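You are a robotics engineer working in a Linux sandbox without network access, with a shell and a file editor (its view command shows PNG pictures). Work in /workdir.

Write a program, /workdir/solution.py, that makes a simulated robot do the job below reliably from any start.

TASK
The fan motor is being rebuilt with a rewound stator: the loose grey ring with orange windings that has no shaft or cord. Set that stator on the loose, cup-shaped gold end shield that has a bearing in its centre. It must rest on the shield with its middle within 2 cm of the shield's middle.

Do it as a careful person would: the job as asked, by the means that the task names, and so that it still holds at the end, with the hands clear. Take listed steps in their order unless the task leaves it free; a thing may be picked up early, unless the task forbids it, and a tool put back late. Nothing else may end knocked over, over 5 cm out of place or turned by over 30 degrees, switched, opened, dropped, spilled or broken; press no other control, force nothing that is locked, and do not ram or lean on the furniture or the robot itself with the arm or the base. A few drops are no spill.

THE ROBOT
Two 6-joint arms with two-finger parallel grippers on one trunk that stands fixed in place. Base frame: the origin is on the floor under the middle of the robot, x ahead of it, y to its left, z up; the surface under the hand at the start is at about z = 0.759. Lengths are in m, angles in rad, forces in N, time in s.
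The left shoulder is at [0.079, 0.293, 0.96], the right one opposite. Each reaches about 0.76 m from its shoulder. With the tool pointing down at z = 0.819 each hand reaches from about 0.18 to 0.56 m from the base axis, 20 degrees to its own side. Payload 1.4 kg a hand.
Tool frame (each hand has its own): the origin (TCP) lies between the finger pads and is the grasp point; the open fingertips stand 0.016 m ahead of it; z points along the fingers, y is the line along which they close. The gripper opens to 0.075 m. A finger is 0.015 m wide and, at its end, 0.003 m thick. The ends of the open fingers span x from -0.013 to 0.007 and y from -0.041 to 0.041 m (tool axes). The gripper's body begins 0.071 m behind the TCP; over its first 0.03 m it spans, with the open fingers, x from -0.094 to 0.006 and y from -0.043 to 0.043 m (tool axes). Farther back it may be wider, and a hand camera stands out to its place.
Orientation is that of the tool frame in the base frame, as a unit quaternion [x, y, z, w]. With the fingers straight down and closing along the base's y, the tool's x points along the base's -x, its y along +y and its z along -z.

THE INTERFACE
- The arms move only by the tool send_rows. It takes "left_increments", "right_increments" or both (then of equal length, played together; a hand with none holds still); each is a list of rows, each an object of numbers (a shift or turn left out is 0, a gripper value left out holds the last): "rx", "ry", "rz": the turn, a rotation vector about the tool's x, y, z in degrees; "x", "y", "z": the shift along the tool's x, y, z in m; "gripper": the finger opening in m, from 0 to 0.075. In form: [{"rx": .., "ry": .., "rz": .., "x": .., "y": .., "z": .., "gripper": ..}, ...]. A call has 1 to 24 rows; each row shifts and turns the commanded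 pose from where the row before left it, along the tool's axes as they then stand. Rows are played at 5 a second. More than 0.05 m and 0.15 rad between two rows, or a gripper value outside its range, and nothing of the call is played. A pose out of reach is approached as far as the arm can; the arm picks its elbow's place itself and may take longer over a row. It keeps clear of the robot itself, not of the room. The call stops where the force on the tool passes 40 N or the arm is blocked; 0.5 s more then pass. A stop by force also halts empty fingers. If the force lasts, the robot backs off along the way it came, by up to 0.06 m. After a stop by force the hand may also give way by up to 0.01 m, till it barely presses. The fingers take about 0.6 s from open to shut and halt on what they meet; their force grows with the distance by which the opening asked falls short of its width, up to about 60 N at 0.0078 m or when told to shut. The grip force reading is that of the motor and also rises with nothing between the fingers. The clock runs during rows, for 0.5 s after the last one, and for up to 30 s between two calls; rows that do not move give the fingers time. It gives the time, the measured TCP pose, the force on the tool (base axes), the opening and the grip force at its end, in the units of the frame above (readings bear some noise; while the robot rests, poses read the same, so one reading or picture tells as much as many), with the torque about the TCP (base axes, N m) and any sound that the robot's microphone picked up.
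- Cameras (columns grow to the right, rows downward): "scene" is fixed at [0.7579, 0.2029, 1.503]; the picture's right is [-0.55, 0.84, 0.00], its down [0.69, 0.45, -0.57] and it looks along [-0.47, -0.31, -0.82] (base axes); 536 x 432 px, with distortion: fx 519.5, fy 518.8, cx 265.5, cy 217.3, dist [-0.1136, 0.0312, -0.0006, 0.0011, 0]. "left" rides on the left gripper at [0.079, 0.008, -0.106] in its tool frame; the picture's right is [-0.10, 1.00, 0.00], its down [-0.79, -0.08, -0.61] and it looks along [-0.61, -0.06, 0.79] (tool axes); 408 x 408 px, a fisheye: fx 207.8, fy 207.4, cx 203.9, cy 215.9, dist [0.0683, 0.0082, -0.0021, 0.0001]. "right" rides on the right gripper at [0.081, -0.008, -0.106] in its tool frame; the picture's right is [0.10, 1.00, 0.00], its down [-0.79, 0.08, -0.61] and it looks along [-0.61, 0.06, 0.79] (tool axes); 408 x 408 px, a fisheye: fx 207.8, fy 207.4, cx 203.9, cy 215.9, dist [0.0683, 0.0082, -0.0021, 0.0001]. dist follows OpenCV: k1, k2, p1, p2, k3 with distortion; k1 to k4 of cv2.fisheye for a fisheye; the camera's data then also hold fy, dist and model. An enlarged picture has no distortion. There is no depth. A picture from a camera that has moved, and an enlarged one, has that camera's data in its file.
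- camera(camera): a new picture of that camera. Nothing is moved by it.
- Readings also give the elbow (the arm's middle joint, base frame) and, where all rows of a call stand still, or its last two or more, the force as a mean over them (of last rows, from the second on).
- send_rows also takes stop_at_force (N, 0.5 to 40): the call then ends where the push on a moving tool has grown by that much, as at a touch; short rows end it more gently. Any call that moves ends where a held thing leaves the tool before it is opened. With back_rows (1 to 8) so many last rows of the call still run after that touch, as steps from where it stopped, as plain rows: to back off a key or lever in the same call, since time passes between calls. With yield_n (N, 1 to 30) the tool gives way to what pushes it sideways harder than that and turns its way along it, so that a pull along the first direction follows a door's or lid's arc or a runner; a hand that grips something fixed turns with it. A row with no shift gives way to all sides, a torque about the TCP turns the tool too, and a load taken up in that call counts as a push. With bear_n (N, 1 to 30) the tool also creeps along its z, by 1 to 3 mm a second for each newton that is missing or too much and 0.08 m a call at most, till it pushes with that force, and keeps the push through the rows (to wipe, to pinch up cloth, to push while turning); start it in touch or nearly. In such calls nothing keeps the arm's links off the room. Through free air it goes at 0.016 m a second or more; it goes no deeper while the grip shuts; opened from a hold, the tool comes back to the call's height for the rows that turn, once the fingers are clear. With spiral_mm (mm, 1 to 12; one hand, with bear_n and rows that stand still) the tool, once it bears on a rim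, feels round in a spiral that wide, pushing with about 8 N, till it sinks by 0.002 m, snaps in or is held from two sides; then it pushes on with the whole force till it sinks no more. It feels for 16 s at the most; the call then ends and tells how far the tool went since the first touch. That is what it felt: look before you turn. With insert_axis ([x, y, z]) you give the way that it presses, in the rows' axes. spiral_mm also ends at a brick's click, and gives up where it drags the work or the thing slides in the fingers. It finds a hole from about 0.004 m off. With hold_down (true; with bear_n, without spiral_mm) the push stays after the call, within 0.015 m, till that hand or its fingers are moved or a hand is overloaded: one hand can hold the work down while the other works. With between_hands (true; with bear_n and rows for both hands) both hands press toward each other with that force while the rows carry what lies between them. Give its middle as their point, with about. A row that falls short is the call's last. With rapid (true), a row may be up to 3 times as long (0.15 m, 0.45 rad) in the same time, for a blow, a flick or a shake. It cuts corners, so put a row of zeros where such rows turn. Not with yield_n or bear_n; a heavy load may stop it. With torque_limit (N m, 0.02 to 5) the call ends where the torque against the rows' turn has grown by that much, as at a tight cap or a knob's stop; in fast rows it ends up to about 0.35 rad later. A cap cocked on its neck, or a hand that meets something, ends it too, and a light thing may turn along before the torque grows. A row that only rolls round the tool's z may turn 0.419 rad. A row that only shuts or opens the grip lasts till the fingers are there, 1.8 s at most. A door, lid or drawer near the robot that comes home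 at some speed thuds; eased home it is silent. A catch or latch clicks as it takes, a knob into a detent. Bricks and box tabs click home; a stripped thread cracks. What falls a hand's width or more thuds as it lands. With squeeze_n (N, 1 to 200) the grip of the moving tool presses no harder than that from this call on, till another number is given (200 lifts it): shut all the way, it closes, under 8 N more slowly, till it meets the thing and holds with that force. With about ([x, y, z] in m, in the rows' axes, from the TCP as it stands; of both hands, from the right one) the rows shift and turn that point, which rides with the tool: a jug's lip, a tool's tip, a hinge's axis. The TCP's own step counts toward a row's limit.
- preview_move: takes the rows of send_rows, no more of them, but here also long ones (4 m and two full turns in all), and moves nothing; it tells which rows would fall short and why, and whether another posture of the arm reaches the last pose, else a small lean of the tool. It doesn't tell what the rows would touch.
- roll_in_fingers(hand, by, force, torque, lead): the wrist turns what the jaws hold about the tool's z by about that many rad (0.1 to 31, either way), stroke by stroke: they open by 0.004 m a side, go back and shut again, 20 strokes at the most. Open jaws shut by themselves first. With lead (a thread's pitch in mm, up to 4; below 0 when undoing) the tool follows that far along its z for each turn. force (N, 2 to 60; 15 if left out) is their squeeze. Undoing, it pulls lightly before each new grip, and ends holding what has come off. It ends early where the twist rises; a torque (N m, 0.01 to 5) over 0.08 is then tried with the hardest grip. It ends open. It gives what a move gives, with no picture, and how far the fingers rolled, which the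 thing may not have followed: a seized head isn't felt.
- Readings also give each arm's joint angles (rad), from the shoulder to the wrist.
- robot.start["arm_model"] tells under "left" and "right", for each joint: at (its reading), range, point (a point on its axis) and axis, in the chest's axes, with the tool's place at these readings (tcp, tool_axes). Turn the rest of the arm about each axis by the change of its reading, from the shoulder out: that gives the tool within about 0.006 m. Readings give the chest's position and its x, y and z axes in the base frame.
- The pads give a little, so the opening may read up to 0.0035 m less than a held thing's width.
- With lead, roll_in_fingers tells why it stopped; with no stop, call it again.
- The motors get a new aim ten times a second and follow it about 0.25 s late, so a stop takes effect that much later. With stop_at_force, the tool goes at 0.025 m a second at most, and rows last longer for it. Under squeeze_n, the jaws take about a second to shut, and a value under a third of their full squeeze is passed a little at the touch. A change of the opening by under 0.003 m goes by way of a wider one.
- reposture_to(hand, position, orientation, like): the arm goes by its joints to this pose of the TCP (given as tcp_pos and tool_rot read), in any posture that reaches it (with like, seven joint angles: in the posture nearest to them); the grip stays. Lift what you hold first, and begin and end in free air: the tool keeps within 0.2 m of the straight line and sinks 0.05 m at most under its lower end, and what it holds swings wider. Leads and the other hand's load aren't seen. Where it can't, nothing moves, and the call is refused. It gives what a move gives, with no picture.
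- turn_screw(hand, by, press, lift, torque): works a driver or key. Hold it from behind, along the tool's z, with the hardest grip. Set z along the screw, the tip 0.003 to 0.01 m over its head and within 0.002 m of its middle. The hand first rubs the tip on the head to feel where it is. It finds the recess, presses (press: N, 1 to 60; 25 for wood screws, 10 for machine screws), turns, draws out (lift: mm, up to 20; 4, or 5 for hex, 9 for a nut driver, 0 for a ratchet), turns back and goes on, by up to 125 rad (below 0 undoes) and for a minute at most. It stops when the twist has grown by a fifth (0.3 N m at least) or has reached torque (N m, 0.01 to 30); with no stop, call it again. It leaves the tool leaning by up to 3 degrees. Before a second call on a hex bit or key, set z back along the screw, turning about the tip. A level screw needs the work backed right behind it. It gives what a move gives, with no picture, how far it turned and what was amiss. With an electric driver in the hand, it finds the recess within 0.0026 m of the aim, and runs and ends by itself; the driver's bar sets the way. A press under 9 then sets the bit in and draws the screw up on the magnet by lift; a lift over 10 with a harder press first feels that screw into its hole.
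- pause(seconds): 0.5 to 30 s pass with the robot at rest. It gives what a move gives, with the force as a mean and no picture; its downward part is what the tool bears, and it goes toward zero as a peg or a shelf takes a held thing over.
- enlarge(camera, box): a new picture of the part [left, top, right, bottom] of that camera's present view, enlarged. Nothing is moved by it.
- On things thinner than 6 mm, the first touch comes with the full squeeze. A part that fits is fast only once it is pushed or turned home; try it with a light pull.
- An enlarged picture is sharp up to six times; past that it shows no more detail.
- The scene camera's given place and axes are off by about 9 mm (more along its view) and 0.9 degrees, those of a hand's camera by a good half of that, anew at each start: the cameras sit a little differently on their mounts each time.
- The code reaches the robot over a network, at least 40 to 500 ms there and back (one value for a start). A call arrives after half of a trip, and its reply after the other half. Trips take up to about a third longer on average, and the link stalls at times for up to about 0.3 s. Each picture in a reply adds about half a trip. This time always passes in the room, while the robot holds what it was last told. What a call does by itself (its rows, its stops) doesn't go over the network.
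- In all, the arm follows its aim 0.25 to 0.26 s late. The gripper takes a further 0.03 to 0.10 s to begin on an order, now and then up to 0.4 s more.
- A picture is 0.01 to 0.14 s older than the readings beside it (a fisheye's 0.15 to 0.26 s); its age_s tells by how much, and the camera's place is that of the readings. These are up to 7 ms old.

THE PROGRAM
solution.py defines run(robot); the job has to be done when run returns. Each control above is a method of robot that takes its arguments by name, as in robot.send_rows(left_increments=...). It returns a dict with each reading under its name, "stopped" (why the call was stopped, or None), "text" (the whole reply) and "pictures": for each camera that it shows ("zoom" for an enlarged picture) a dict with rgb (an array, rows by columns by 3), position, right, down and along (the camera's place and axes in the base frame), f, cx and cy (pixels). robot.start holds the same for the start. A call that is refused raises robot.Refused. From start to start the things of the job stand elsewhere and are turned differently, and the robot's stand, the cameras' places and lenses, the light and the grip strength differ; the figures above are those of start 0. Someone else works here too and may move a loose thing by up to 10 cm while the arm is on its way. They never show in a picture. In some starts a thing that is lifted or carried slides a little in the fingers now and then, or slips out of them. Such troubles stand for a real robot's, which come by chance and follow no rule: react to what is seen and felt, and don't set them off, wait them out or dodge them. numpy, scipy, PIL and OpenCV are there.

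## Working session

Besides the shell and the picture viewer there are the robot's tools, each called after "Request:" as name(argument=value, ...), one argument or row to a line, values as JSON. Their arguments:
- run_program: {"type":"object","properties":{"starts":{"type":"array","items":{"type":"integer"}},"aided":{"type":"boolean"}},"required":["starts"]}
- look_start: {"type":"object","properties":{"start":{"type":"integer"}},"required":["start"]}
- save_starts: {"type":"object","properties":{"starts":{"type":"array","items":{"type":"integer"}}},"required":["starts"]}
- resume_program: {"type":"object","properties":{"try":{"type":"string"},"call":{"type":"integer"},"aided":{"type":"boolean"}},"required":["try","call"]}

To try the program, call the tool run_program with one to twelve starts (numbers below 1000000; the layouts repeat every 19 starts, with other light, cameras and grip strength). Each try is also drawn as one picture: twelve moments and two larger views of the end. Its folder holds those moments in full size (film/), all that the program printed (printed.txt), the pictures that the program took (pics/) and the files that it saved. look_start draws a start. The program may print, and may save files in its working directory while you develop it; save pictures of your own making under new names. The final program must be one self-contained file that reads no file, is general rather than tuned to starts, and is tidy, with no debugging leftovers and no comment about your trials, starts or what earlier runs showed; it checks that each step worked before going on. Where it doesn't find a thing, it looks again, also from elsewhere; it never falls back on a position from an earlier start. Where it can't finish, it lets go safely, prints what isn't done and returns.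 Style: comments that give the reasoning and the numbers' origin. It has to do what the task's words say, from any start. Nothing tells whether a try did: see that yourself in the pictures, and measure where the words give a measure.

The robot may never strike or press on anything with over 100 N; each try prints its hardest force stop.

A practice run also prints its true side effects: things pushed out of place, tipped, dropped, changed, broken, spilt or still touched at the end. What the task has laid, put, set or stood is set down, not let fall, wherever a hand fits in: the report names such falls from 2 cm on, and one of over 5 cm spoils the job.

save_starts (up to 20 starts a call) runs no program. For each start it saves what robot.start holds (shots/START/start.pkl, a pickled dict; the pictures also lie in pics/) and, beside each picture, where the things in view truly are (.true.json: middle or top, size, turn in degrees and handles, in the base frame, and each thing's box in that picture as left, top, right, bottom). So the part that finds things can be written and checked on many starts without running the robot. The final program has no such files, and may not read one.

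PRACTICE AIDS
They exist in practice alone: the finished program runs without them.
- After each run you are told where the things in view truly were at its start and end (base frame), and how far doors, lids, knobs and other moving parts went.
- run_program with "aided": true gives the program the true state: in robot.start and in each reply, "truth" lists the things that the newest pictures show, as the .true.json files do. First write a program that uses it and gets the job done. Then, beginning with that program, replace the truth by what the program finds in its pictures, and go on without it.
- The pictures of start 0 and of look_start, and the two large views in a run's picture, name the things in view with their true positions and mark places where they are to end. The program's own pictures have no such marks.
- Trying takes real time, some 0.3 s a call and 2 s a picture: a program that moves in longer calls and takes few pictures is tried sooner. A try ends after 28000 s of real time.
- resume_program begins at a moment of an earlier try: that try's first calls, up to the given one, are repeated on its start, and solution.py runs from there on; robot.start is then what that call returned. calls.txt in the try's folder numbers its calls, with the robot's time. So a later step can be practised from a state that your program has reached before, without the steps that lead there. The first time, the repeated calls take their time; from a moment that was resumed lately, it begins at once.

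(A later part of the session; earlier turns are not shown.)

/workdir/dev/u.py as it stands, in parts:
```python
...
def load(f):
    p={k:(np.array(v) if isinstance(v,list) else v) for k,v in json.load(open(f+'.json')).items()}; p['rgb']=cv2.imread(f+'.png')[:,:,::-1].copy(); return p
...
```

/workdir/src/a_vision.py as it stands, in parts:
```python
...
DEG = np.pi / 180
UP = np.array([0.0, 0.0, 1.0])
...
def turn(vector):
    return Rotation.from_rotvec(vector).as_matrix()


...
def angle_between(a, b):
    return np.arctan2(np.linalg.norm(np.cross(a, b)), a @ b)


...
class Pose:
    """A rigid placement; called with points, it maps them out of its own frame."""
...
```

Request:
run_program(
  starts=[96,97,99,100,101,102,103,104,107,108],
  aided=true,
)

```text
start 96: the program ran to its end; ended at 78 s after 73 calls; force stops 0; side effects: none; picture: runs/017_start96/film.png
truly, at the start (base frame, m): rewound stator middle [0.268, -0.387, 0.782], turned 124.0 degrees; front end shield middle [0.309, -0.171, 0.771], turned -149.0 degrees; plain yoke clamp middle [0.568, -0.271, 0.763], turned 22.0 degrees; cross-head screwdriver middle [0.705, -0.422, 0.771], turned 43.0 degrees; worn bearing middle [0.627, -0.058, 0.763], turned -90.0 degrees; green motor lead middle [0.716, -0.354, 0.768]; left front guard clip middle [0.648, 0.042, 0.838], turned to 90.0 degrees (shut 0.0, open 90.0); base cap middle [0.726, -0.471, 0.764], turned -90.0 degrees
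truly, at the end (base frame, m): rewound stator middle [0.313, -0.171, 0.79], turned 176.0 degrees; front end shield middle [0.313, -0.171, 0.771], turned -148.0 degrees; long self-tapping screw middle [0.529, -0.241, 0.763], turned -154.0 degrees; motor screw middle [0.569, -0.253, 0.763], turned 93.0 degrees; plain yoke clamp middle [0.568, -0.271, 0.763], turned 22.0 degrees; worn bearing middle [0.627, -0.058, 0.763], turned -90.0 degrees; left front guard clip middle [0.648, 0.042, 0.838], turned to 90.0 degrees (shut 0.0, open 90.0); motor cover middle [0.714, -0.014, 0.865], turned -3.0 degrees; motor screw middle [0.734, -0.128, 0.763], turned 103.0 degrees
truly, parts that move: left front guard clip turns from 0 (shut) to 90 (open) degrees: 90 at the start, 90 to 90 on the way, 90 at the end; right front guard clip turns from 0 (shut) to 90 (open) degrees: 90 at the start, 90 to 90 on the way, 90 at the end
choose_posture right lean 20 yaw -17
choose_posture right lean 20 yaw -24
enter True
Done: the stator rests in the end shield, 0 mm off its middle.

start 97: the program ran to its end; ended at 84 s after 76 calls; force stops 0; side effects: none; picture: runs/017_start97/film.png
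truly, at the start (base frame, m): rewound stator middle [0.625, -0.107, 0.782], turned 2.0 degrees; front end shield middle [0.359, 0.123, 0.771], turned -68.0 degrees; long self-tapping screw middle [0.615, 0.204, 0.763], turned -109.0 degrees; left front guard clip middle [0.499, 0.488, 0.838], turned to 90.0 degrees (shut 0.0, open 90.0); worn bearing middle [0.555, 0.402, 0.763], turned -45.0 degrees; motor screw middle [0.652, 0.224, 0.763], turned 138.0 degrees; plain yoke clamp middle [0.664, 0.21, 0.763], turned 67.0 degrees; motor cover middle [0.585, 0.495, 0.865], turned 42.0 degrees; motor cowl middle [0.633, 0.499, 0.815], turned -50.0 degrees; motor screw middle [0.68, 0.429, 0.763], turned 148.0 degrees
truly, at the end (base frame, m): rewound stator middle [0.364, 0.126, 0.79], turned 36.0 degrees; front end shield middle [0.365, 0.127, 0.771], turned -69.0 degrees; long self-tapping screw middle [0.615, 0.204, 0.763], turned -109.0 degrees; motor screw middle [0.652, 0.224, 0.763], turned 138.0 degrees; plain yoke clamp middle [0.664, 0.21, 0.763], turned 67.0 degrees; worn bearing middle [0.555, 0.402, 0.763], turned -45.0 degrees; left front guard clip middle [0.499, 0.488, 0.838], turned to 90.0 degrees (shut 0.0, open 90.0); motor cover middle [0.585, 0.495, 0.865], turned 42.0 degrees
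truly, parts that move: left front guard clip turns from 0 (shut) to 90 (open) degrees: 90 at the start, 90 to 90 on the way, 90 at the end; right front guard clip turns from 0 (shut) to 90 (open) degrees: 90 at the start, 90 to 90 on the way, 90 at the end; meter switch turns from 0 (shut) to 90 (open) degrees: 0 at the start, 0 to 0 on the way, 0 at the end
choose_posture right lean 40 yaw 17
enter True
Done: the stator rests in the end shield, 1 mm off its middle.

start 99: the program ran to its end; ended at 138 s after 106 calls; force stops 0; side effects: none; picture: runs/017_start99/film.png
truly, at the start (base frame, m): rewound stator middle [0.274, -0.399, 0.782], turned 143.0 degrees; front end shield middle [0.248, -0.113, 0.771], turned 42.0 degrees; long self-tapping screw middle [0.529, -0.241, 0.763], turned -154.0 degrees; plain yoke clamp middle [0.568, -0.271, 0.763], turned 22.0 degrees; motor screw middle [0.569, -0.253, 0.763], turned 93.0 degrees; worn bearing middle [0.627, -0.058, 0.763], turned -90.0 degrees; fibre spacer middle [0.67, -0.265, 0.761], turned -115.0 degrees; left front guard clip middle [0.648, 0.042, 0.838], turned to 90.0 degrees (shut 0.0, open 90.0); cross-head screwdriver middle [0.705, -0.422, 0.771], turned 43.0 degrees; green motor lead middle [0.716, -0.354, 0.768]
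truly, at the end (base frame, m): rewound stator middle [0.249, -0.112, 0.79], turned -142.0 degrees; front end shield middle [0.248, -0.112, 0.771], turned 43.0 degrees; long self-tapping screw middle [0.529, -0.241, 0.763], turned -154.0 degrees; motor screw middle [0.569, -0.253, 0.763], turned 93.0 degrees; plain yoke clamp middle [0.568, -0.271, 0.763], turned 22.0 degrees; worn bearing middle [0.627, -0.058, 0.763], turned -90.0 degrees; left front guard clip middle [0.648, 0.042, 0.838], turned to 90.0 degrees (shut 0.0, open 90.0)
truly, parts that move: left front guard clip turns from 0 (shut) to 90 (open) degrees: 90 at the start, 90 to 90 on the way, 90 at the end; meter switch turns from 0 (shut) to 90 (open) degrees: 0 at the start, 0 to 0 on the way, 0 at the end
choose_posture right lean 20 yaw -27
Setback: the right arm did not get through (out of reach).
choose_posture right lean 20 yaw 7
enter True
Done: the stator rests in the end shield, 1 mm off its middle.

start 100: the program ran to its end; ended at 64 s after 58 calls; force stops 0; side effects: none; picture: runs/017_start100/film.png
truly, at the start (base frame, m): rewound stator middle [0.272, -0.358, 0.782], turned 74.0 degrees; front end shield middle [0.282, -0.109, 0.771], turned -175.0 degrees; plain yoke clamp middle [0.568, -0.271, 0.763], turned 22.0 degrees; motor screw middle [0.569, -0.253, 0.763], turned 93.0 degrees; left front guard clip middle [0.648, 0.042, 0.838], turned to 90.0 degrees (shut 0.0, open 90.0); worn bearing middle [0.627, -0.058, 0.763], turned -90.0 degrees
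truly, at the end (base frame, m): rewound stator middle [0.283, -0.108, 0.79], turned 130.0 degrees; front end shield middle [0.283, -0.108, 0.771], turned -176.0 degrees; long self-tapping screw middle [0.529, -0.24, 0.763], turned -154.0 degrees; motor screw middle [0.569, -0.253, 0.763], turned 93.0 degrees; plain yoke clamp middle [0.568, -0.271, 0.763], turned 22.0 degrees; worn bearing middle [0.627, -0.058, 0.763], turned -90.0 degrees; left front guard clip middle [0.648, 0.042, 0.838], turned to 90.0 degrees (shut 0.0, open 90.0)
truly, parts that move: left front guard clip turns from 0 (shut) to 90 (open) degrees: 90 at the start, 90 to 90 on the way, 90 at the end
choose_posture right lean 20 yaw -17
enter True
Done: the stator rests in the end shield, 0 mm off its middle.

start 101: the program ran to its end; ended at 99 s after 94 calls; force stops 0; side effects: front shield was pushed out of place; picture: runs/017_start101/film.png
truly, at the start (base frame, m): rewound stator middle [0.374, -0.421, 0.782], turned -112.0 degrees; front end shield middle [0.27, -0.202, 0.771], turned 132.0 degrees; plain yoke clamp middle [0.568, -0.271, 0.763], turned 22.0 degrees; cross-head screwdriver middle [0.705, -0.422, 0.771], turned 43.0 degrees
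truly, at the end (base frame, m): rewound stator middle [0.317, -0.182, 0.79], turned -74.0 degrees; front end shield middle [0.318, -0.182, 0.771], turned 131.0 degrees; long self-tapping screw middle [0.529, -0.24, 0.763], turned -154.0 degrees; plain yoke clamp middle [0.568, -0.271, 0.763], turned 22.0 degrees; worn bearing middle [0.627, -0.058, 0.763], turned -90.0 degrees; left front guard clip middle [0.648, 0.042, 0.838], turned to 90.0 degrees (shut 0.0, open 90.0); motor cover middle [0.714, -0.014, 0.865], turned -3.0 degrees; right front guard clip middle [0.754, -0.128, 0.815], turned to 90.0 degrees (shut 0.0, open 90.0)
truly, parts that move: meter switch turns from 0 (shut) to 90 (open) degrees: 0 at the start, 0 to 0 on the way, 0 at the end; left front guard clip turns from 0 (shut) to 90 (open) degrees: 90 at the start, 90 to 90 on the way, 90 at the end; right front guard clip turns from 0 (shut) to 90 (open) degrees: 90 at the start, 90 to 90 on the way, 90 at the end; rotor shaft turns from 0 (shut) to 360 (open) degrees: 0 at the start, 0 to 0 on the way, 0 at the end
choose_posture right lean 20 yaw -19
enter False
enter True
Done: the stator rests in the end shield, 0 mm off its middle.

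start 102: the program ran to its end; ended at 68 s after 78 calls; force stops 0; side effects: none; picture: runs/017_start102/film.png
truly, at the start (base frame, m): rewound stator middle [0.215, -0.377, 0.782], turned 171.0 degrees; front end shield middle [0.259, -0.176, 0.771], turned -155.0 degrees; left front guard clip middle [0.648, 0.042, 0.838], turned to 90.0 degrees (shut 0.0, open 90.0); worn bearing middle [0.627, -0.058, 0.763], turned -90.0 degrees; motor screw middle [0.569, -0.253, 0.763], turned 93.0 degrees; plain yoke clamp middle [0.568, -0.271, 0.763], turned 22.0 degrees
truly, at the end (base frame, m): rewound stator middle [0.264, -0.175, 0.79], turned -135.0 degrees; front end shield middle [0.264, -0.174, 0.771], turned -152.0 degrees; motor screw middle [0.569, -0.253, 0.763], turned 93.0 degrees; plain yoke clamp middle [0.568, -0.271, 0.763], turned 22.0 degrees; worn bearing middle [0.627, -0.058, 0.763], turned -90.0 degrees; left front guard clip middle [0.648, 0.042, 0.838], turned to 90.0 degrees (shut 0.0, open 90.0)
truly, parts that move: left front guard clip turns from 0 (shut) to 90 (open) degrees: 90 at the start, 90 to 90 on the way, 90 at the end; right front guard clip turns from 0 (shut) to 90 (open) degrees: 90 at the start, 90 to 90 on the way, 90 at the end
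choose_posture right lean -10 yaw -27
enter True
Done: the stator rests in the end shield, 1 mm off its middle.

start 103: the program ran to its end; ended at 71 s after 71 calls; force stops 0; side effects: none; picture: runs/017_start103/film.png
truly, at the start (base frame, m): rewound stator middle [0.232, -0.461, 0.782], turned 141.0 degrees; front end shield middle [0.339, -0.056, 0.771], turned -50.0 degrees; plain yoke clamp middle [0.568, -0.271, 0.763], turned 22.0 degrees; motor screw middle [0.569, -0.253, 0.763], turned 93.0 degrees; left front guard clip middle [0.648, 0.042, 0.838], turned to 90.0 degrees (shut 0.0, open 90.0); lead ends middle [0.664, -0.418, 0.761], turned -90.0 degrees; steel-bushed yoke clamp middle [0.632, -0.504, 0.763], turned -40.0 degrees; motor cover middle [0.714, -0.014, 0.865], turned -3.0 degrees
truly, at the end (base frame, m): rewound stator middle [0.342, -0.055, 0.79], turned -121.0 degrees; front end shield middle [0.342, -0.055, 0.771], turned -48.0 degrees; long self-tapping screw middle [0.529, -0.241, 0.763], turned -154.0 degrees; worn bearing middle [0.627, -0.058, 0.763], turned -90.0 degrees; left front guard clip middle [0.648, 0.042, 0.838], turned to 90.0 degrees (shut 0.0, open 90.0); motor screw middle [0.569, -0.253, 0.763], turned 93.0 degrees; plain yoke clamp middle [0.568, -0.271, 0.763], turned 22.0 degrees; motor cover middle [0.714, -0.014, 0.865], turned -3.0 degrees; fibre spacer middle [0.67, -0.265, 0.761], turned -115.0 degrees; motor cowl middle [0.75, -0.045, 0.815], turned -95.0 degrees; right front guard clip middle [0.754, -0.128, 0.815], turned to 90.0 degrees (shut 0.0, open 90.0)
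truly, parts that move: left front guard clip turns from 0 (shut) to 90 (open) degrees: 90 at the start, 90 to 90 on the way, 90 at the end; meter switch turns from 0 (shut) to 90 (open) degrees: 0 at the start, 0 to 0 on the way, 0 at the end; right front guard clip turns from 0 (shut) to 90 (open) degrees: 90 at the start, 90 to 90 on the way, 90 at the end
choose_posture right lean 20 yaw -57
enter True
Done: the stator rests in the end shield, 1 mm off its middle.

start 104: the program ran to its end; ended at 64 s after 62 calls; force stops 0; side effects: none; picture: runs/017_start104/film.png
truly, at the start (base frame, m): rewound stator middle [0.231, -0.455, 0.782], turned 165.0 degrees; front end shield middle [0.363, -0.173, 0.771], turned -5.0 degrees; plain yoke clamp middle [0.568, -0.271, 0.763], turned 22.0 degrees
truly, at the end (base frame, m): rewound stator middle [0.364, -0.173, 0.79], turned -113.0 degrees; front end shield middle [0.364, -0.172, 0.771], turned -6.0 degrees; long self-tapping screw middle [0.529, -0.24, 0.763], turned -154.0 degrees; plain yoke clamp middle [0.568, -0.271, 0.763], turned 22.0 degrees; motor cover middle [0.714, -0.014, 0.865], turned -3.0 degrees; green motor lead middle [0.716, -0.353, 0.768]; motor cowl middle [0.75, -0.044, 0.815], turned -95.0 degrees; cross-head screwdriver middle [0.705, -0.422, 0.771], turned 43.0 degrees; rear end shield middle [0.776, -0.262, 0.797], turned -91.0 degrees; wound stator middle [0.775, -0.293, 0.797], turned -91.0 degrees; rotor shaft middle [0.775, -0.297, 0.797], turned to 0.0 degrees (shut 0.0, open 360.0); steel-bushed yoke clamp middle [0.632, -0.504, 0.763], turned -40.0 degrees
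truly, parts that move: meter switch turns from 0 (shut) to 90 (open) degrees: 0 at the start, 0 to 0 on the way, 0 at the end; rotor shaft turns from 0 (shut) to 360 (open) degrees: 0 at the start, 0 to 0 on the way, 0 at the end
choose_posture right lean 20 yaw -57
enter True
Done: the stator rests in the end shield, 1 mm off its middle.

start 107: the program ran to its end; ended at 185 s after 152 calls; force stops 0; side effects: none; picture: runs/017_start107/film.png
truly, at the start (base frame, m): rewound stator middle [0.62, -0.037, 0.782], turned 9.0 degrees; front end shield middle [0.39, 0.035, 0.771], turned 50.0 degrees; long self-tapping screw middle [0.65, 0.169, 0.763], turned -109.0 degrees; left front guard clip middle [0.534, 0.453, 0.838], turned to 90.0 degrees (shut 0.0, open 90.0); worn bearing middle [0.59, 0.367, 0.763], turned -45.0 degrees; motor screw middle [0.687, 0.188, 0.763], turned 138.0 degrees; plain yoke clamp middle [0.699, 0.175, 0.763], turned 67.0 degrees
truly, at the end (base frame, m): rewound stator middle [0.391, 0.036, 0.79], turned 4.0 degrees; front end shield middle [0.392, 0.035, 0.771], turned 50.0 degrees; long self-tapping screw middle [0.65, 0.169, 0.763], turned -109.0 degrees; motor screw middle [0.687, 0.188, 0.763], turned 138.0 degrees; plain yoke clamp middle [0.699, 0.175, 0.763], turned 67.0 degrees; worn bearing middle [0.59, 0.367, 0.763], turned -45.0 degrees
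truly, parts that move: left front guard clip turns from 0 (shut) to 90 (open) degrees: 90 at the start, 90 to 90 on the way, 90 at the end; rotor shaft turns from 0 (shut) to 360 (open) degrees: 0 at the start, 0 to 0 on the way, 0 at the end
choose_posture right lean 44 yaw 25
Setback: the stator has slid in the fingers.
choose_posture left lean 28 yaw -32
choose_posture right lean 24 yaw 29
choose_posture left lean 28 yaw -33
choose_posture left lean 28 yaw -33
enter True
Done: the stator rests in the end shield, 0 mm off its middle.

start 108: the program ran to its end; ended at 91 s after 62 calls; force stops 0; side effects: none; picture: runs/017_start108/film.png
truly, at the start (base frame, m): rewound stator middle [0.456, -0.07, 0.782], turned -48.0 degrees; front end shield middle [0.414, 0.11, 0.771], turned -16.0 degrees; long self-tapping screw middle [0.579, 0.169, 0.763], turned -109.0 degrees; motor screw middle [0.616, 0.189, 0.763], turned 138.0 degrees; worn bearing middle [0.519, 0.367, 0.763], turned -45.0 degrees; plain yoke clamp middle [0.629, 0.175, 0.763], turned 67.0 degrees; left front guard clip middle [0.464, 0.453, 0.838], turned to 90.0 degrees (shut 0.0, open 90.0); motor cover middle [0.55, 0.46, 0.865], turned 42.0 degrees
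truly, at the end (base frame, m): rewound stator middle [0.412, 0.111, 0.79], turned -36.0 degrees; front end shield middle [0.413, 0.11, 0.771], turned -21.0 degrees; long self-tapping screw middle [0.579, 0.169, 0.763], turned -109.0 degrees; motor screw middle [0.616, 0.189, 0.763], turned 138.0 degrees; plain yoke clamp middle [0.629, 0.175, 0.763], turned 67.0 degrees; worn bearing middle [0.519, 0.367, 0.763], turned -45.0 degrees; left front guard clip middle [0.464, 0.453, 0.838], turned to 90.0 degrees (shut 0.0, open 90.0); motor cover middle [0.55, 0.46, 0.865], turned 42.0 degrees; motor cowl middle [0.597, 0.464, 0.815], turned -50.0 degrees; green motor lead middle [0.792, 0.221, 0.768]; rear end shield middle [0.769, 0.328, 0.797], turned -46.0 degrees; cross-head screwdriver middle [0.832, 0.165, 0.771], turned 88.0 degrees; wound stator middle [0.79, 0.305, 0.797], turned -46.0 degrees
truly, parts that move: left front guard clip turns from 0 (shut) to 90 (open) degrees: 90 at the start, 90 to 90 on the way, 90 at the end; right front guard clip turns from 0 (shut) to 90 (open) degrees: 90 at the start, 90 to 90 on the way, 90 at the end
choose_posture left lean 28 yaw -43
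enter True
Done: the stator rests in the end shield, 1 mm off its middle.
```

```bash
cd /workdir && grep -v 'track stator\|see_held' runs/017_start101/log.txt | cut -c1-200; echo; cut -c1-200 runs/017_start99/log.txt | sed -n 1,28p
```

```text
   #0 locate stator 0.64 at [ 391.7 -417.4  782.4] moved [ 0.7 -0.4  0.4] tilt 1 cpu 0.5 t 0 T [ 374. -421.  782.] 0 [ 270. -202.]
   #1 locate shield 0.67 at [ 275.4 -205.3  765.6] moved [  4.4  19.7 -17.4] tilt 3 cpu 0.3 t 4 T [ 374. -421.  782.] 0 [ 270. -202.]
choose_posture right lean 20 yaw -19
calibrate [  87.5  -11.1 -115.6] score 0.94
   #2 locate stator 0.66 at [ 371.4 -423.4  780.6] moved [-20.5  -6.3  -1.4] tilt 2 cpu 0.6 t 12 T [ 374. -421.  782.] 0 [ 270. -202.]
heading_for -5
heading_for 21
   #10 locate shield 0.68 at [ 270.7 -199.8  783. ] moved [-0.1 18.6  0. ] tilt 1 cpu 0.5 t 37 T [ 303. -206.  819.] 1 [ 270. -202.]
   #12 follow shield 0.62 at [ 270.4 -201.9  784.4] moved [-0.4 -1.4  1.5] tilt 1 cpu 0.1 t 41 T [ 269. -201.  824.] 8 [ 270. -202.]
step_to [-5.  0. 17.] -> [-3.7  1.  18.3] true [-3.8  1.3 18. ] F [1.0, -1.0, -6.3] elbow 2.35
   #14 follow shield 0.70 at [ 270.4 -202.7  783.8] moved [-0.9 -1.2  0.9] tilt 1 cpu 0.1 t 45 T [ 269. -202.  805.] 8 [ 270. -202.]
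step_to [-5.  0. -2.] -> [-3.3  0.6 -1.3] true [-4.1  0.4 -1. ] F [-0.6, 0.6, -1.3] elbow 2.39
   #16 follow shield 0.68 at [ 271.4 -202.4  783.6] moved [ 0.3 -0.   0.8] tilt 1 cpu 0.1 t 49 T [ 273. -201.  800.] 10 [ 271. -202.]
step_to [ 5.  -0.3 -9.3] -> [-0.8  0.1 -6.1] true [-1.8  0.2 -6. ] F [-4.5, -0.9, 2.6] elbow 2.36
   #18 follow shield 0.68 at [ 271.  -201.4  783.5] moved [-0.8  0.7  0.6] tilt 1 cpu 0.1 t 51 T [ 273. -201.  800.] 10 [ 271. -202.]
step_to [ 3.2  0.  -8.1] -> [-0.7  0.1 -6.2] true [-1.8  0.2 -6. ] F [1.4, -0.3, 3.7] elbow 2.38
   #20 follow shield 0.68 at [ 271.1 -201.3  783.3] moved [-0.3 -0.2  0.5] tilt 1 cpu 0.1 t 53 T [ 273. -201.  800.] 10 [ 271. -202.]
step_to [ 1.3  0.  -9.2] -> [-0.5  0.  -6.3] true [-1.8  0.2 -6. ] F [-0.2, -0.5, 5.3] elbow 2.41
enter False
heading_for 25
   #22 locate shield 0.33 at [ 325.9 -178.   753.3] moved [ 54.4  23.1 -29.5] tilt 1 cpu 3.0 t 60 T [ 306. -185.  820.] 2 [ 307. -185.]
   #23 locate shield 0.52 at [ 326.5 -184.3  786.1] moved [7.5 4.7 3.1] tilt 1 cpu 1.4 t 60 T [ 306. -185.  820.] 2 [ 312. -183.]
heading_for 24
   #25 locate shield 0.69 at [ 312.8 -181.2  782.8] moved [-15.3   0.1  -0.2] tilt 0 cpu 0.6 t 69 T [ 366. -164.  823.] 1 [ 312. -183.]
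   #27 follow shield 0.68 at [ 311.9 -182.4  783.9] moved [-0.8 -0.9  0.8] tilt 1 cpu 0.1 t 73 T [ 309. -183.  822.] 8 [ 312. -183.]
step_to [-5.  0. 17.] -> [-5.4  1.  15.1] true [-5.9  1.2 16. ] F [3.0, 0.9, -4.5] elbow 2.27
   #29 follow shield 0.70 at [ 312.1 -183.1  783.6] moved [-0.3 -0.9  0.5] tilt 1 cpu 0.1 t 77 T [ 310. -183.  807.] 8 [ 312. -183.]
step_to [-5.  0. -2.] -> [-3.8  1.   0.5] true [-5.   0.8  1. ] F [-0.1, -0.3, -1.3] elbow 2.31
   #31 follow shield 0.69 at [ 316.1 -182.4  783.4] moved [3.6 0.4 0.3] tilt 1 cpu 0.1 t 81 T [ 318. -181.  801.] 8 [ 315. -182.]
step_to [ 5.  -0.5 -7.5] -> [-0.3  0.  -6.3] true [-0.1 -0.3 -5. ] F [-4.1, -1.3, -1.2] elbow 2.28
   #33 follow shield 0.69 at [ 318.4 -181.6  783.1] moved [2.  0.7 0.1] tilt 1 cpu 0.1 t 84 T [ 320. -180.  800.] 8 [ 318. -181.]
step_to [ 3.7  0.  -8.3] -> [-0.1  0.1 -6.7] true [-1.   0.1 -6. ] F [-4.9, -1.6, 0.8] elbow 2.28
   #35 follow shield 0.71 at [ 318.7 -181.4  783. ] moved [ 0.2  0.2 -0.1] tilt 1 cpu 0.1 t 87 T [ 320. -180.  800.] 8 [ 318. -181.]
step_to [ 1.9  0.  -9.7] -> [-0.2  0.1 -7.2] true [-1.   0.1 -6. ] F [-2.2, 0.5, 4.8] elbow 2.28
   #37 follow shield 0.76 at [ 320.3 -180.4  783.2] moved [1.7 1.  0.2] tilt 1 cpu 0.1 t 90 T [ 320. -181.  793.] 1 [ 320. -181.]
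step_to [-0.2  0.1 -8.2] -> [  0.9  -0.5 -14.1] true [ -0.4   0.  -13. ] F [3.4, 1.2, -4.6] elbow 2.47
enter True
   #39 follow shield 0.76 at [ 318.6 -181.5  782.5] moved [ 0.2  0.2 -0. ] tilt 0 cpu 0.1 t 98 T [ 317. -182.  790.] 0 [ 318. -182.]
Done: the stator rests in the end shield, 0 mm off its middle.

   #0 locate stator 0.68 at [ 277.1 -415.9  788.5] moved [ 0.1 -1.9  6.5] tilt 1 cpu 0.3 t 0 T [ 274. -399.  782.] 0 [ 248. -113.]
   #1 locate shield 0.62 at [ 231.8 -127.6  783.8] moved [-0.2  1.4  0.8] tilt 4 cpu 0.2 t 7 T [ 274. -399.  782.] 0 [ 248. -113.]
choose_posture right lean 20 yaw -27
calibrate [ 72.9  -8.4 -95. ] score 0.96
   #2 locate stator 0.71 at [ 274.7 -417.1  787.4] moved [-4.  -5.7  5.4] tilt 5 cpu 0.7 t 18 T [ 274. -399.  782.] 0 [ 248. -113.]
   #3 track stator 0.72 at [ 271.5 -406.6  787.5] moved [0.4 1.4 0.3] tilt 0 cpu 0.1 t 23 T [ 274. -399.  782.] 0 [ 248. -113.]
   #4 track stator 0.72 at [ 271.3 -407.1  787.2] moved [-0.3 -0.4 -0.3] tilt 0 cpu 0.1 t 27 T [ 274. -399.  782.] 0 [ 248. -113.]
   #5 track stator 0.73 at [ 271.1 -407.4  787.4] moved [ 0.5 -1.3  1.1] tilt 0 cpu 0.2 t 30 T [ 274. -399.  782.] 0 [ 248. -113.]
see_held off [-1.6 -0.1 -0. ] turned 0.3 opening 62.7
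   #6 track stator 0.75 at [ 273.5 -408.7  827.8] moved [ 0. -0. -0.] tilt 1 cpu 0.1 t 35 T [ 275. -401.  821.] 1 [ 248. -113.]
see_held off [-1.6 -0.1 -0. ] turned 0.2 opening 62.7
heading_for 10
Setback: the right arm did not get through (out of reach).
heading_for 9
set_down [ 260.5 -320.2  760.9]
   #7 locate stator 0.68 at [ 263.8 -333.6  788.1] moved [-1.2 -6.6  6.1] tilt 1 cpu 0.3 t 61 T [ 260. -317.  782.] 0 [ 248. -113.]
   #8 locate shield 0.29 at [822.4 248.3 765. ] moved [ 44.4  32.3 -18. ] tilt 0 cpu 1.0 t 61 T [ 260. -317.  782.] 0 [ 248. -113.]
   #9 locate shield 0.72 at [ 233.9 -118.3  788.6] moved [ 7.9 10.7  5.6] tilt 1 cpu 0.5 t 68 T [ 260. -317.  782.] 0 [ 248. -113.]
choose_posture right lean 20 yaw 7
calibrate [ 72.8  -8.4 -94.6] score 0.93
   #10 locate stator 0.72 at [ 259.1 -321.3  787.4] moved [-6.1  7.2  5.4] tilt 1 cpu 0.7 t 76 T [ 260. -317.  782.] 0 [ 248. -113.]
   #11 track stator 0.73 at [ 261.4 -318.4  786.9] moved [ 0.5  1.8 -0.6] tilt 0 cpu 0.1 t 81 T [ 260. -317.  782.] 0 [ 248. -113.]
   #12 track stator 0.70 at [ 261.2 -319.8  786.4] moved [-0.  -1.1 -0.5] tilt 0 cpu 0.1 t 85 T [ 260. -317.  782.] 0 [ 248. -113.]
   #13 track stator 0.71 at [ 261.3 -319.3  786.8] moved [0.9 0.6 0.9] tilt 0 cpu 0.1 t 89 T [ 260. -317.  782.] 0 [ 248. -113.]
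see_held off [ 0.2 -0.1 -0.2] turned 0.1 opening 62.9
   #14 track stator 0.74 at [ 263.7 -319.5  825.3] moved [0. 0. 0.] tilt 1 cpu 0.1 t 94 T [ 262. -317.  820.] 1 [ 248. -113.]
see_held off [ 0.1 -0.1 -0.2] turned 0.2 opening 62.9
heading_for 24
```

```bash
cd /workdir && cut -c1-200 runs/017_start107/log.txt | grep -v 'follow shield'| head -60
```

```text
   #0 locate stator 0.70 at [623.3 -33.  788.5] moved [1.3 3.  6.5] tilt 1 cpu 0.4 t 0 T [620. -37. 782.] 0 [390.  35.]
   #1 locate shield 0.65 at [388.6  37.9 785.6] moved [-2.4  1.9  2.6] tilt 2 cpu 0.3 t 6 T [620. -37. 782.] 0 [390.  35.]
choose_posture right lean 44 yaw 25
calibrate [  81.9   -4.5 -107.3] score 0.93
   #2 locate stator 0.62 at [627.8 -34.  787.8] moved [7.  1.  5.8] tilt 3 cpu 0.4 t 15 T [620. -37. 782.] 0 [390.  35.]
   #3 track stator 0.67 at [619.5 -27.8 788.9] moved [-2.4  3.8  1.5] tilt 0 cpu 0.1 t 21 T [620. -37. 782.] 0 [390.  35.]
   #4 track stator 0.67 at [619.5 -27.6 788.9] moved [ 0.1  0.  -0. ] tilt 0 cpu 0.1 t 24 T [620. -37. 782.] 0 [390.  35.]
   #5 track stator 0.70 at [619.2 -27.2 788.5] moved [-0.2  0.3 -0.4] tilt 0 cpu 0.1 t 30 T [620. -37. 782.] 0 [390.  35.]
   #6 track stator 0.72 at [618.9 -26.7 788.5] moved [-1.3  0.6 -0.5] tilt 0 cpu 0.2 t 33 T [620. -37. 782.] 0 [390.  35.]
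see_held off [ 2.2  0.  -0.7] turned 0.4 opening 61.3
   #7 track stator 0.72 at [619.4 -26.7 825.3] moved [ 0. -0.  0.] tilt 0 cpu 0.1 t 39 T [619. -35. 816.] 0 [390.  35.]
see_held off [ 2.2  0.  -0.7] turned 0.4 opening 61.3
heading_for 35
   #8 track stator 0.76 at [504.6   4.4 820.7] moved [-0.2 -0.1 -6.2] tilt 0 cpu 0.1 t 44 T [504.  -6. 812.] 0 [390.  35.]
Setback: the stator has slid in the fingers.
heading_for 34
set_down [510.1  10.  767.4]
   #9 locate stator 0.65 at [509.4   8.7 789.5] moved [-4.6 -3.3  7.5] tilt 0 cpu 0.5 t 68 T [509.   0. 782.] 0 [390.  35.]
   #10 locate shield 0.69 at [390.1  41.3 791.7] moved [-15.9 -18.7   8.7] tilt 1 cpu 0.4 t 71 T [509.   0. 782.] 0 [390.  35.]
choose_posture left lean 28 yaw -32
calibrate [  83.8    3.2 -103.3] score 0.84
   #11 locate stator 0.38 at [513.6 -25.2 799.6] moved [ -2.2 -38.6  17.6] tilt 3 cpu 4.4 t 81 T [509.   0. 782.] 0 [390.  35.]
   #12 locate stator 0.67 at [516.5 -26.5 798.7] moved [-9.5  9.5 16.7] tilt 6 cpu 0.5 t 88 T [509.   0. 782.] 0 [390.  35.]
choose_posture right lean 24 yaw 29
calibrate [  82.    -4.5 -107.1] score 0.95
   #13 locate stator 0.64 at [509.1   5.4 786.9] moved [-18.1  42.6   4.9] tilt 1 cpu 0.5 t 99 T [509.   0. 782.] 0 [390.  35.]
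choose_posture left lean 28 yaw -33
calibrate [  83.8    3.2 -103.4] score 0.84
   #14 locate stator 0.43 at [533.6 -41.4 779.3] moved [ 23.7 -47.5  -7.7] tilt 18 cpu 5.0 t 110 T [509.   0. 782.] 0 [390.  35.]
   #15 locate stator 0.67 at [512.    4.6 786.4] moved [1.  1.6 4.4] tilt 1 cpu 0.5 t 110 T [509.   0. 782.] 0 [390.  35.]
choose_posture left lean 28 yaw -33
calibrate [  83.9    3.1 -103.1] score 0.83
   #16 locate stator 0.63 at [516.2 -24.3 799.8] moved [  6.5 -27.7  17.8] tilt 7 cpu 0.6 t 122 T [509.   0. 782.] 0 [390.  35.]
   #17 track stator 0.67 at [505.9 -16.2 798. ] moved [-2.7 -0.1  1.6] tilt 1 cpu 0.1 t 128 T [509.   0. 782.] 0 [390.  35.]
   #18 track stator 0.68 at [506.2 -16.3 797.7] moved [-0.1 -0.5 -0.3] tilt 0 cpu 0.1 t 132 T [509.   0. 782.] 0 [390.  35.]
   #19 track stator 0.69 at [505.9 -16.9 797.5] moved [-0.1 -0.4 -0. ] tilt 0 cpu 0.1 t 135 T [509.   0. 782.] 0 [390.  35.]
see_held off [ 0.7 -0.1  0.1] turned 0.1 opening 62.8
   #20 track stator 0.73 at [506.8 -16.8 836.5] moved [ 0.1 -0.1 -0. ] tilt 0 cpu 0.1 t 141 T [509.  -1. 817.] 0 [390.  35.]
see_held off [ 0.6 -0.1  0.1] turned 0.1 opening 62.8
heading_for -37
   #21 track stator 0.67 at [419.6  26.6 833.9] moved [-0.5  0.1 -0.7] tilt 0 cpu 0.1 t 145 T [423.  44. 817.] 1 [390.  35.]
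see_held off [ 1.3 -0.2  0.6] turned 0.3 opening 61.8
   #22 locate shield 0.70 at [387.2  17.5 800. ] moved [ -2.4 -31.5  17. ] tilt 1 cpu 2.2 t 145 T [423.  44. 817.] 1 [390.  35.]
heading_for -41
   #23 track stator 0.68 at [416.   -8.8 835.3] moved [ 0.  -0.2 -0.1] tilt 1 cpu 0.2 t 152 T [421.  10. 819.] 0 [390.  35.]
see_held off [ 1.3 -0.2  0.7] turned 0.5 opening 61.8
   #24 locate shield 0.67 at [383.7  16.4 800.1] moved [-2.9 -1.1 -0.2] tilt 0 cpu 0.7 t 152 T [421.  10. 819.] 0 [390.  35.]
   #25 track stator 0.70 at [382.7  17.8 837.2] moved [-0.   0.2  0.2] tilt 8 cpu 0.1 t 157 T [387.  36. 824.] 8 [390.  35.]
see_held off [ 1.3 -0.1  0.5] turned 0.5 opening 61.8
step_to [-5.  0. 17.] -> [-3.5 -1.7 14.4] true [-6.1 -1.2 18. ] F [3.7, -2.8, -4.9] elbow 1.79
   #27 track stator 0.71 at [384.4  20.  837.3] moved [-0.   0.   0.1] tilt 8 cpu 0.1 t 160 T [388.  37. 824.] 8 [390.  35.]
see_held off [ 1.3 -0.1  0.4] turned 0.5 opening 61.8
step_to [-3.5  0.  14.4] -> [-3.8 -0.6 14.6] true [-6.   0.2 18. ] F [4.0, -3.3, -3.4] elbow 1.79
   #29 track stator 0.71 at [383.2  20.4 825.4] moved [ 0. -0.  0.] tilt 8 cpu 0.1 t 164 T [387.  38. 813.] 7 [390.  35.]
see_held off [ 1.3 -0.1  0.4] turned 0.4 opening 61.8
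step_to [-5.  0. -2.] -> [-3.3 -0.9  2.6] true [-7.   0.3  7. ] F [-0.1, -0.1, -1.0] elbow 1.84
   #31 track stator 0.71 at [383.5  21.9 820.8] moved [-0.1  0.   0. ] tilt 8 cpu 0.1 t 167 T [387.  39. 809.] 8 [390.  35.]
see_held off [ 1.4 -0.1  0.4] turned 0.4 opening 61.8
step_to [-4.   0.  -1.4] -> [-3.8 -0.1 -1.9] true [-8.1  1.1  3. ] F [-4.6, 2.2, -3.1] elbow 1.84
   #33 track stator 0.70 at [389.9  16.3 812.7] moved [-0.  0.  0.] tilt 8 cpu 0.1 t 171 T [393.  34. 800.] 8 [390.  35.]
```

```bash
cd /workdir; for s in 96 97 99 100 102 103 104 107 108; do echo == $s; grep 'step_to\|follow\|locate shield' runs/017_start$s/log.txt | awk '/follow|locate/{sc=$4; for(i=1;i<=NF;i++) if($i=="T") t=i; tt=$0; sub(/.* T /,"",tt); if($2=="locate") print "   loc",sc; next}{sub(/step_to /,""); sub(/elbow.*/,""); print $0, sc, tt}' | tr -s ' ' | cut -c1-170; done
```

```text
== 96
 loc 0.67
 loc 0.61
[-5. 0. 17.] -> [-6.6 -2.4 17.2] true [-7.7 -2.2 19. ] F [-2.7, -2.9, -4.1] 0.76 [ 306. -175. 825.] 8 [ 309. -171.]
[-6.6 0. 17.2] -> [-4.5 -0.2 16.3] true [-5.4 0. 18. ] F [4.3, 1.4, -4.0] 0.70 [ 307. -172. 824.] 8 [ 309. -171.]
[-5. 0. -2.] -> [-6. 1.5 -2. ] true [-6.8 1.8 0. ] F [-1.5, 0.7, -2.7] 0.77 [ 305. -171. 806.] 8 [ 309. -171.]
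[ 5. -0.8 -10. ] -> [ 0.5 -0.1 -8. ] true [-0.1 -0.5 -6. ] F [-3.4, -1.5, -1.9] 0.75 [ 315. -169. 800.] 8 [ 312. -170.]
[ 0.5 -0.1 -9. ] -> [ -0. -0.3 -10.6] true [ -0.5 -0.9 -10. ] F [2.7, 1.0, -4.3] 0.79 [ 314. -171. 796.] 0 [ 314. -170.]
[ -0. -0.3 -18. ] -> [ 0.4 0.1 -17.2] true [ 0. 0. -16.] F [-2.6, -0.8, -1.6] 0.77 [ 313. -171. 790.] 0 [ 313. -171.]
== 97
 loc 0.30
 loc 0.69
 loc 0.68
[-5. 0. 17.] -> [-9.4 -1.5 8.1] true [-6.2 -1.1 6. ] F [2.9, 3.2, -3.8] 0.67 [358. 120. 812.] 8 [359. 123.]
[-7. 0. 12.] -> [-6.6 0.1 12.8] true [-4.6 0.2 11. ] F [0.1, -0.2, -5.7] 0.66 [358. 122. 817.] 8 [359. 123.]
[-5. 0. -2.] -> [-0.7 2.1 7.8] true [0.8 2.5 7. ] F [0.1, 0.2, -1.7] 0.67 [359. 127. 813.] 6 [359. 123.]
[-4. 0. 3.8] -> [-4.9 1.3 2. ] true [-3. 1.4 1. ] F [-2.8, -3.7, -2.7] 0.67 [358. 124. 807.] 8 [359. 123.]
[-4.9 0. -2. ] -> [-4.3 0.9 -0.4] true [-3. 1.4 -1. ] F [-2.2, -1.8, -1.6] 0.67 [358. 124. 805.] 8 [359. 123.]
[ 5. -0.4 -8.4] -> [-1.9 -0.1 -9.1] true [ 0. -0.4 -10. ] F [-1.4, -0.2, -2.2] 0.70 [365. 130. 796.] 7 [363. 128.]
[ -1.9 -0.1 -10.1] -> [ 0.6 -0.3 -16.2] true [ -2.2 -0.4 -16. ] F [3.0, 4.4, -5.6] 0.74 [364. 126. 790.] 0 [365. 128.]
== 99
 loc 0.62
 loc 0.29
 loc 0.72
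 loc 0.63
[-5. 0. 17.] -> [-5.2 0.5 17.6] true [-6.7 0.8 20. ] F [-2.4, -1.2, -3.8] 0.71 [ 245. -115. 826.] 8 [ 248. -113.]
[-5. 0. -2.] -> [-3.7 -0.8 -1.5] true [-5.3 -0.6 1. ] F [0.0, 1.2, -2.9] 0.62 [ 247. -115. 807.] 8 [ 248. -113.]
[ 5. 0.4 -9.5] -> [ 1. 0.1 -8.3] true [-0.8 -0.1 -5. ] F [-1.8, -3.3, -2.4] 0.67 [ 250. -111. 801.] 9 [ 248. -113.]
[ 1. 0.1 -9.3] -> [ 0.5 0.3 -10.3] true [ -0.4 0. -10. ] F [2.8, 2.8, -3.5] 0.69 [ 249. -112. 796.] 1 [ 249. -112.]
[ 0.5 0.3 -18. ] -> [ -0.5 0.3 -16.9] true [ 0. 0. -16.] F [-1.7, -1.1, 0.3] 0.00 [ 248. -112. 790.] 0 [ 248. -112.]
== 100
 loc 0.69
 loc 0.73
[-5. 0. 17.] -> [-5. -1. 17.1] true [-6.4 -0.3 19. ] F [0.8, 0.8, -4.9] 0.75 [ 280. -111. 825.] 9 [ 282. -109.]
[-5. 0. -2.] -> [-3.8 0.7 -0.5] true [-6.2 1.1 2. ] F [-0.1, -0.3, -1.8] 0.73 [ 279. -110. 808.] 8 [ 282. -109.]
[ 5. -0.4 -8.5] -> [ 1.6 0. -8.5] true [-0.8 0.3 -6. ] F [-4.2, -2.2, -3.0] 0.74 [ 284. -107. 800.] 9 [ 282. -109.]
[ 1.6 0. -9.5] -> [ 0.3 0. -8.9] true [-0.4 0. -8. ] F [3.3, 1.9, -4.2] 0.73 [ 284. -108. 798.] 1 [ 284. -108.]
[ 0.3 0. -18. ] -> [ 2.3 0.3 -16.9] true [ -0.4 0. -16. ] F [-0.4, -2.0, 1.4] 0.80 [ 283. -108. 790.] 1 [ 283. -108.]
== 102
 loc 0.69
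 loc 0.75
[-5. 0. 17.] -> [-8. 3.2 15.1] true [-7.6 2.3 14. ] F [2.5, 0.5, -3.9] 0.87 [ 254. -176. 820.] 8 [ 259. -176.]
[-7. 0. 15.1] -> [-7.6 1.2 15.2] true [-7.2 1. 14. ] F [1.0, 1.4, -3.7] 0.87 [ 255. -177. 820.] 8 [ 259. -176.]
[-5. 0. -2.] -> [-2. -0.2 -0.4] true [-2.3 -0.5 -1. ] F [-1.5, 0.6, -1.4] 0.89 [ 260. -176. 805.] 8 [ 259. -176.]
[ 5. 0.1 -8.4] -> [-0.9 0.5 -7.5] true [ 0.4 0.4 -9. ] F [-3.2, -1.7, -2.7] 0.85 [ 265. -173. 797.] 8 [ 262. -175.]
[-0.9 0.5 -8.5] -> [ 0.8 0. -9.6] true [ 0. 0. -8.] F [2.3, 1.4, -4.1] 0.84 [ 264. -174. 798.] 0 [ 264. -174.]
[ 0.8 0. -18. ] -> [ -0.3 -0.5 -17.1] true [ -0.5 -0.9 -16. ] F [0.1, -0.2, -0.8] 0.90 [ 264. -175. 790.] 0 [ 264. -174.]
== 103
 loc 0.70
 loc 0.66
 loc 0.72
[-5. 0. 17.] -> [-6.8 2.3 16.7] true [-6.6 2.6 16. ] F [1.9, 2.0, -4.4] 0.66 [335. -56. 822.] 9 [339. -56.]
[-6.8 0. 16.7] -> [-7. 0.7 15.7] true [-6.8 0.4 16. ] F [4.3, 3.1, -4.0] 0.61 [336. -58. 822.] 8 [339. -56.]
[-5. 0. -2.] -> [-3.8 0.3 0.8] true [-3.6 0.7 1. ] F [0.1, -0.2, -2.0] 0.67 [338. -56. 807.] 7 [339. -56.]
[ 5. -0.1 -7.2] -> [-0.6 -0. -8.1] true [-0. -0.4 -8. ] F [-3.7, -3.0, -3.7] 0.67 [342. -54. 798.] 9 [339. -56.]
[-0.6 -0. -9.1] -> [ 1.3 -0.5 -9.7] true [ 1.4 0.1 -9. ] F [2.4, 2.3, -4.3] 0.69 [343. -54. 797.] 0 [342. -55.]
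[ 1.3 -0.5 -18. ] -> [ 1.7 -0.4 -16.5] true [ -0.4 0. -15. ] F [-0.8, -0.7, -1.3] 0.84 [342. -55. 791.] 1 [342. -55.]
== 104
 loc 0.71
 loc 0.73
[-5. 0. 17.] -> [-4.5 0.2 15.7] true [-6.4 0.2 18. ] F [4.0, 0.2, -4.3] 0.69 [ 360. -174. 824.] 8 [ 363. -173.]
[-5. 0. -2.] -> [-2.7 1.1 0.2] true [-5.1 0.7 3. ] F [0.1, 0.1, -1.1] 0.70 [ 361. -173. 809.] 8 [ 363. -173.]
[ 5. -0.5 -7.8] -> [ 2. 0.7 -8.2] true [ 0.3 0.7 -5. ] F [-2.6, -0.2, -2.8] 0.68 [ 366. -171. 801.] 8 [ 363. -173.]
[ 2. 0.7 -9.2] -> [ 3.9 0.8 -10.8] true [ -0.4 -0.9 -10. ] F [4.0, 1.8, -4.0] 0.55 [ 364. -173. 796.] 0 [ 364. -172.]
[ 3.9 0.8 -18. ] -> [ 0.3 -0.9 -16.3] true [ -0.8 -0.9 -15. ] F [-0.5, -0.3, -1.9] 0.79 [ 364. -173. 791.] 1 [ 364. -172.]
== 107
 loc 0.65
 loc 0.69
 loc 0.70
 loc 0.67
[-5. 0. 17.] -> [-3.5 -1.7 14.4] true [-6.1 -1.2 18. ] F [3.7, -2.8, -4.9] 0.63 [387. 36. 824.] 8 [390. 35.]
[-3.5 0. 14.4] -> [-3.8 -0.6 14.6] true [-6. 0.2 18. ] F [4.0, -3.3, -3.4] 0.60 [388. 37. 824.] 8 [390. 35.]
[-5. 0. -2.] -> [-3.3 -0.9 2.6] true [-7. 0.3 7. ] F [-0.1, -0.1, -1.0] 0.64 [387. 38. 813.] 7 [390. 35.]
[-4. 0. -1.4] -> [-3.8 -0.1 -1.9] true [-8.1 1.1 3. ] F [-4.6, 2.2, -3.1] 0.63 [387. 39. 809.] 8 [390. 35.]
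[ 5. 0. -9.9] -> [ 4.2 0.4 -10. ] true [-0.3 1.2 -6. ] F [-3.3, 1.5, -3.4] 0.65 [393. 34. 800.] 8 [390. 35.]
[ 4.2 0.4 -11. ] -> [ -0.4 -0.2 -15.4] true [ -1.8 0.1 -15. ] F [3.1, -2.0, -5.3] 0.67 [391. 36. 791.] 1 [392. 35.]
== 108
 loc 0.66
 loc 0.63
[-5. 0. 17.] -> [-1.4 -0.9 17.8] true [-4.5 -1. 21. ] F [3.8, -2.4, -4.7] 0.62 [412. 110. 827.] 7 [414. 110.]
[-5. 0. -2.] -> [-2.8 1.5 1.9] true [-6.5 1.1 7. ] F [0.2, 0.1, -1.7] 0.66 [411. 113. 813.] 6 [414. 110.]
[ 5. -0.8 -6.1] -> [ 4.2 -0.5 -6.9] true [ 0.8 -0.2 -2. ] F [-4.5, 2.7, -4.1] 0.70 [417. 108. 804.] 7 [414. 110.]
[ 8.2 0. -8.9] -> [ 3.6 -0.5 -10.3] true [ 0.3 0.6 -6. ] F [-4.0, 3.0, -2.3] 0.69 [418. 108. 800.] 7 [415. 109.]
[ 3.6 -0.5 -11.3] -> [ 6.4 0.4 -12.9] true [ -1.3 -0.5 -11. ] F [4.6, -2.6, -4.5] 0.58 [416. 108. 795.] 1 [417. 108.]
[ 6.4 0.4 -18. ] -> [ 3.5 -1.1 -14.8] true [ -1.3 -0.5 -12. ] F [-0.1, 0.6, -1.3] 0.66 [416. 108. 794.] 1 [417. 108.]
```

```bash
cd /workdir/dev && cat > e41.py <<'E'
from u import *
for d in sorted(glob.glob('../runs/%s_start*'%sys.argv[1])):
    F=pickle.load(open(d+'/fits.pkl','rb')); out=[]
    for f in F:
        st=[s for s in f['screens'] if s[0] is None]
        if f['part']!='stator' and st and f['score']>.5:
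            S=Pose(*st[0][1:]); P=Pose(*f['pose']); a,b=f['truth']['rewound stator'],f['truth']['front end shield']
            yaw=np.arctan2(*Pose(*f['cam']).axis[1::-1]); T=(np.array(a['centre'])-b['centre']-[0,0,.012])@turn(UP*yaw)
            e=((S.pos-P.pos)@turn(UP*yaw)-T)*1e3
            out.append('%s(%.1f %.1f %.1f|%.1f)'%(f['tag'][0],*e,angle_between(S.axis,P.axis)/DEG-a['tilt']))
    print(d[-3:],' '.join(out))
E
python3 e41.py 017
```

```text
100 l(1.0 0.3 -0.7|-0.5) f(0.3 -0.9 -0.8|0.1) f(0.6 -0.6 -0.7|-0.0) f(0.2 -0.3 0.1|0.2) f(-0.5 -0.0 -0.2|-0.5) f(-1.7 0.2 2.5|-0.7) f(0.4 0.0 -1.3|0.2)
101 l(-0.0 -1.0 -1.6|-0.1) f(0.9 -0.1 -1.5|0.6) f(1.4 0.2 -1.4|0.3) f(1.4 -0.3 -1.2|0.4) f(1.3 -0.2 -1.1|0.5) f(1.4 -0.3 -1.1|0.4) l(0.2 -2.1 -0.2|-0.5) f(1.3 -0.3 -1.9|1.1) f(1.6 0.1 -1.2|0.4) f(0.3 0.4 -1.9|1.2) f(1.1 -0.1 -1.0|1.1) f(0.9 -0.1 -1.4|1.2) f(0.9 -0.3 -1.3|0.2) f(0.6 -0.6 0.0|0.1)
102 l(-1.4 -2.3 -1.2|0.2) f(0.1 1.0 -0.1|0.7) f(-0.0 0.2 -0.2|0.7) f(0.4 0.3 -0.6|-0.1) f(-0.9 0.3 0.2|0.5) f(0.2 -0.0 -0.5|0.4) f(0.0 0.6 -0.4|0.6) f(0.0 0.2 -1.1|0.4)
103 l(0.3 -1.1 -1.3|-0.5) l(0.1 -0.3 -0.5|0.4) f(0.7 -0.4 -1.0|0.8) f(0.6 0.3 -1.7|0.8) f(0.5 -0.3 -1.2|1.3) f(0.0 0.4 -1.2|0.6) f(0.2 -0.6 -1.0|1.1) f(1.2 -0.5 -1.2|-0.6) f(0.3 -0.8 -0.3|0.2)
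104 l(0.2 -1.4 -1.0|-0.2) f(1.2 -0.2 -1.5|0.4) f(1.1 0.3 -1.3|0.2) f(0.4 -0.3 -1.4|1.0) f(2.5 0.8 -4.1|0.5) f(0.3 0.0 -1.0|-0.7) f(0.2 0.2 -0.4|0.2)
107 l(-0.5 -0.3 -0.1|-0.2) l(1.1 0.7 -0.8|0.5) f(0.9 -0.4 -1.7|0.9) f(0.6 -0.9 -1.6|0.9) f(0.9 -1.2 -1.3|1.1) f(0.7 -1.1 -1.4|0.8) f(1.2 -0.6 -0.8|0.8) f(0.6 -0.2 -0.2|0.2) f(1.3 -0.1 -1.4|0.2)
108 l(0.8 -0.2 -1.3|0.7) f(1.4 0.5 -1.0|0.5) f(0.9 0.7 -1.9|1.6) f(0.4 0.0 -1.5|1.2) f(0.7 -0.8 -1.0|1.7) f(0.6 -0.6 -0.1|0.3) f(1.0 -0.3 -0.5|0.6) f(0.6 -0.6 -1.0|0.5)
t96 l(0.6 -0.0 -1.0|-0.8) f(0.5 -0.4 -0.6|1.1) f(0.5 -0.2 -1.4|0.5) f(-0.1 -0.4 -0.8|0.7) f(-0.3 0.4 -0.7|1.0) f(1.0 0.6 -1.2|0.8) f(0.2 0.0 -1.1|0.5) f(0.2 -0.2 -1.1|0.1)
t97 l(1.0 1.9 -0.5|0.8) f(0.1 -0.2 -0.8|0.8) f(0.4 0.0 -0.6|-0.0) f(0.3 -0.3 -0.6|0.4) f(-0.2 -0.0 -0.5|0.2) f(0.4 -0.6 -0.9|0.3) f(0.2 0.4 -0.7|1.0) f(0.9 -0.0 0.8|1.1) f(0.4 -0.6 -0.4|0.8)
t99 l(0.2 0.1 -0.1|-0.6) f(0.7 -0.5 -1.3|0.9) f(0.0 -0.4 -0.8|0.5) f(0.5 0.0 -1.8|0.6) f(0.3 0.3 -0.3|-0.5) f(-0.4 0.3 0.3|0.5)
```

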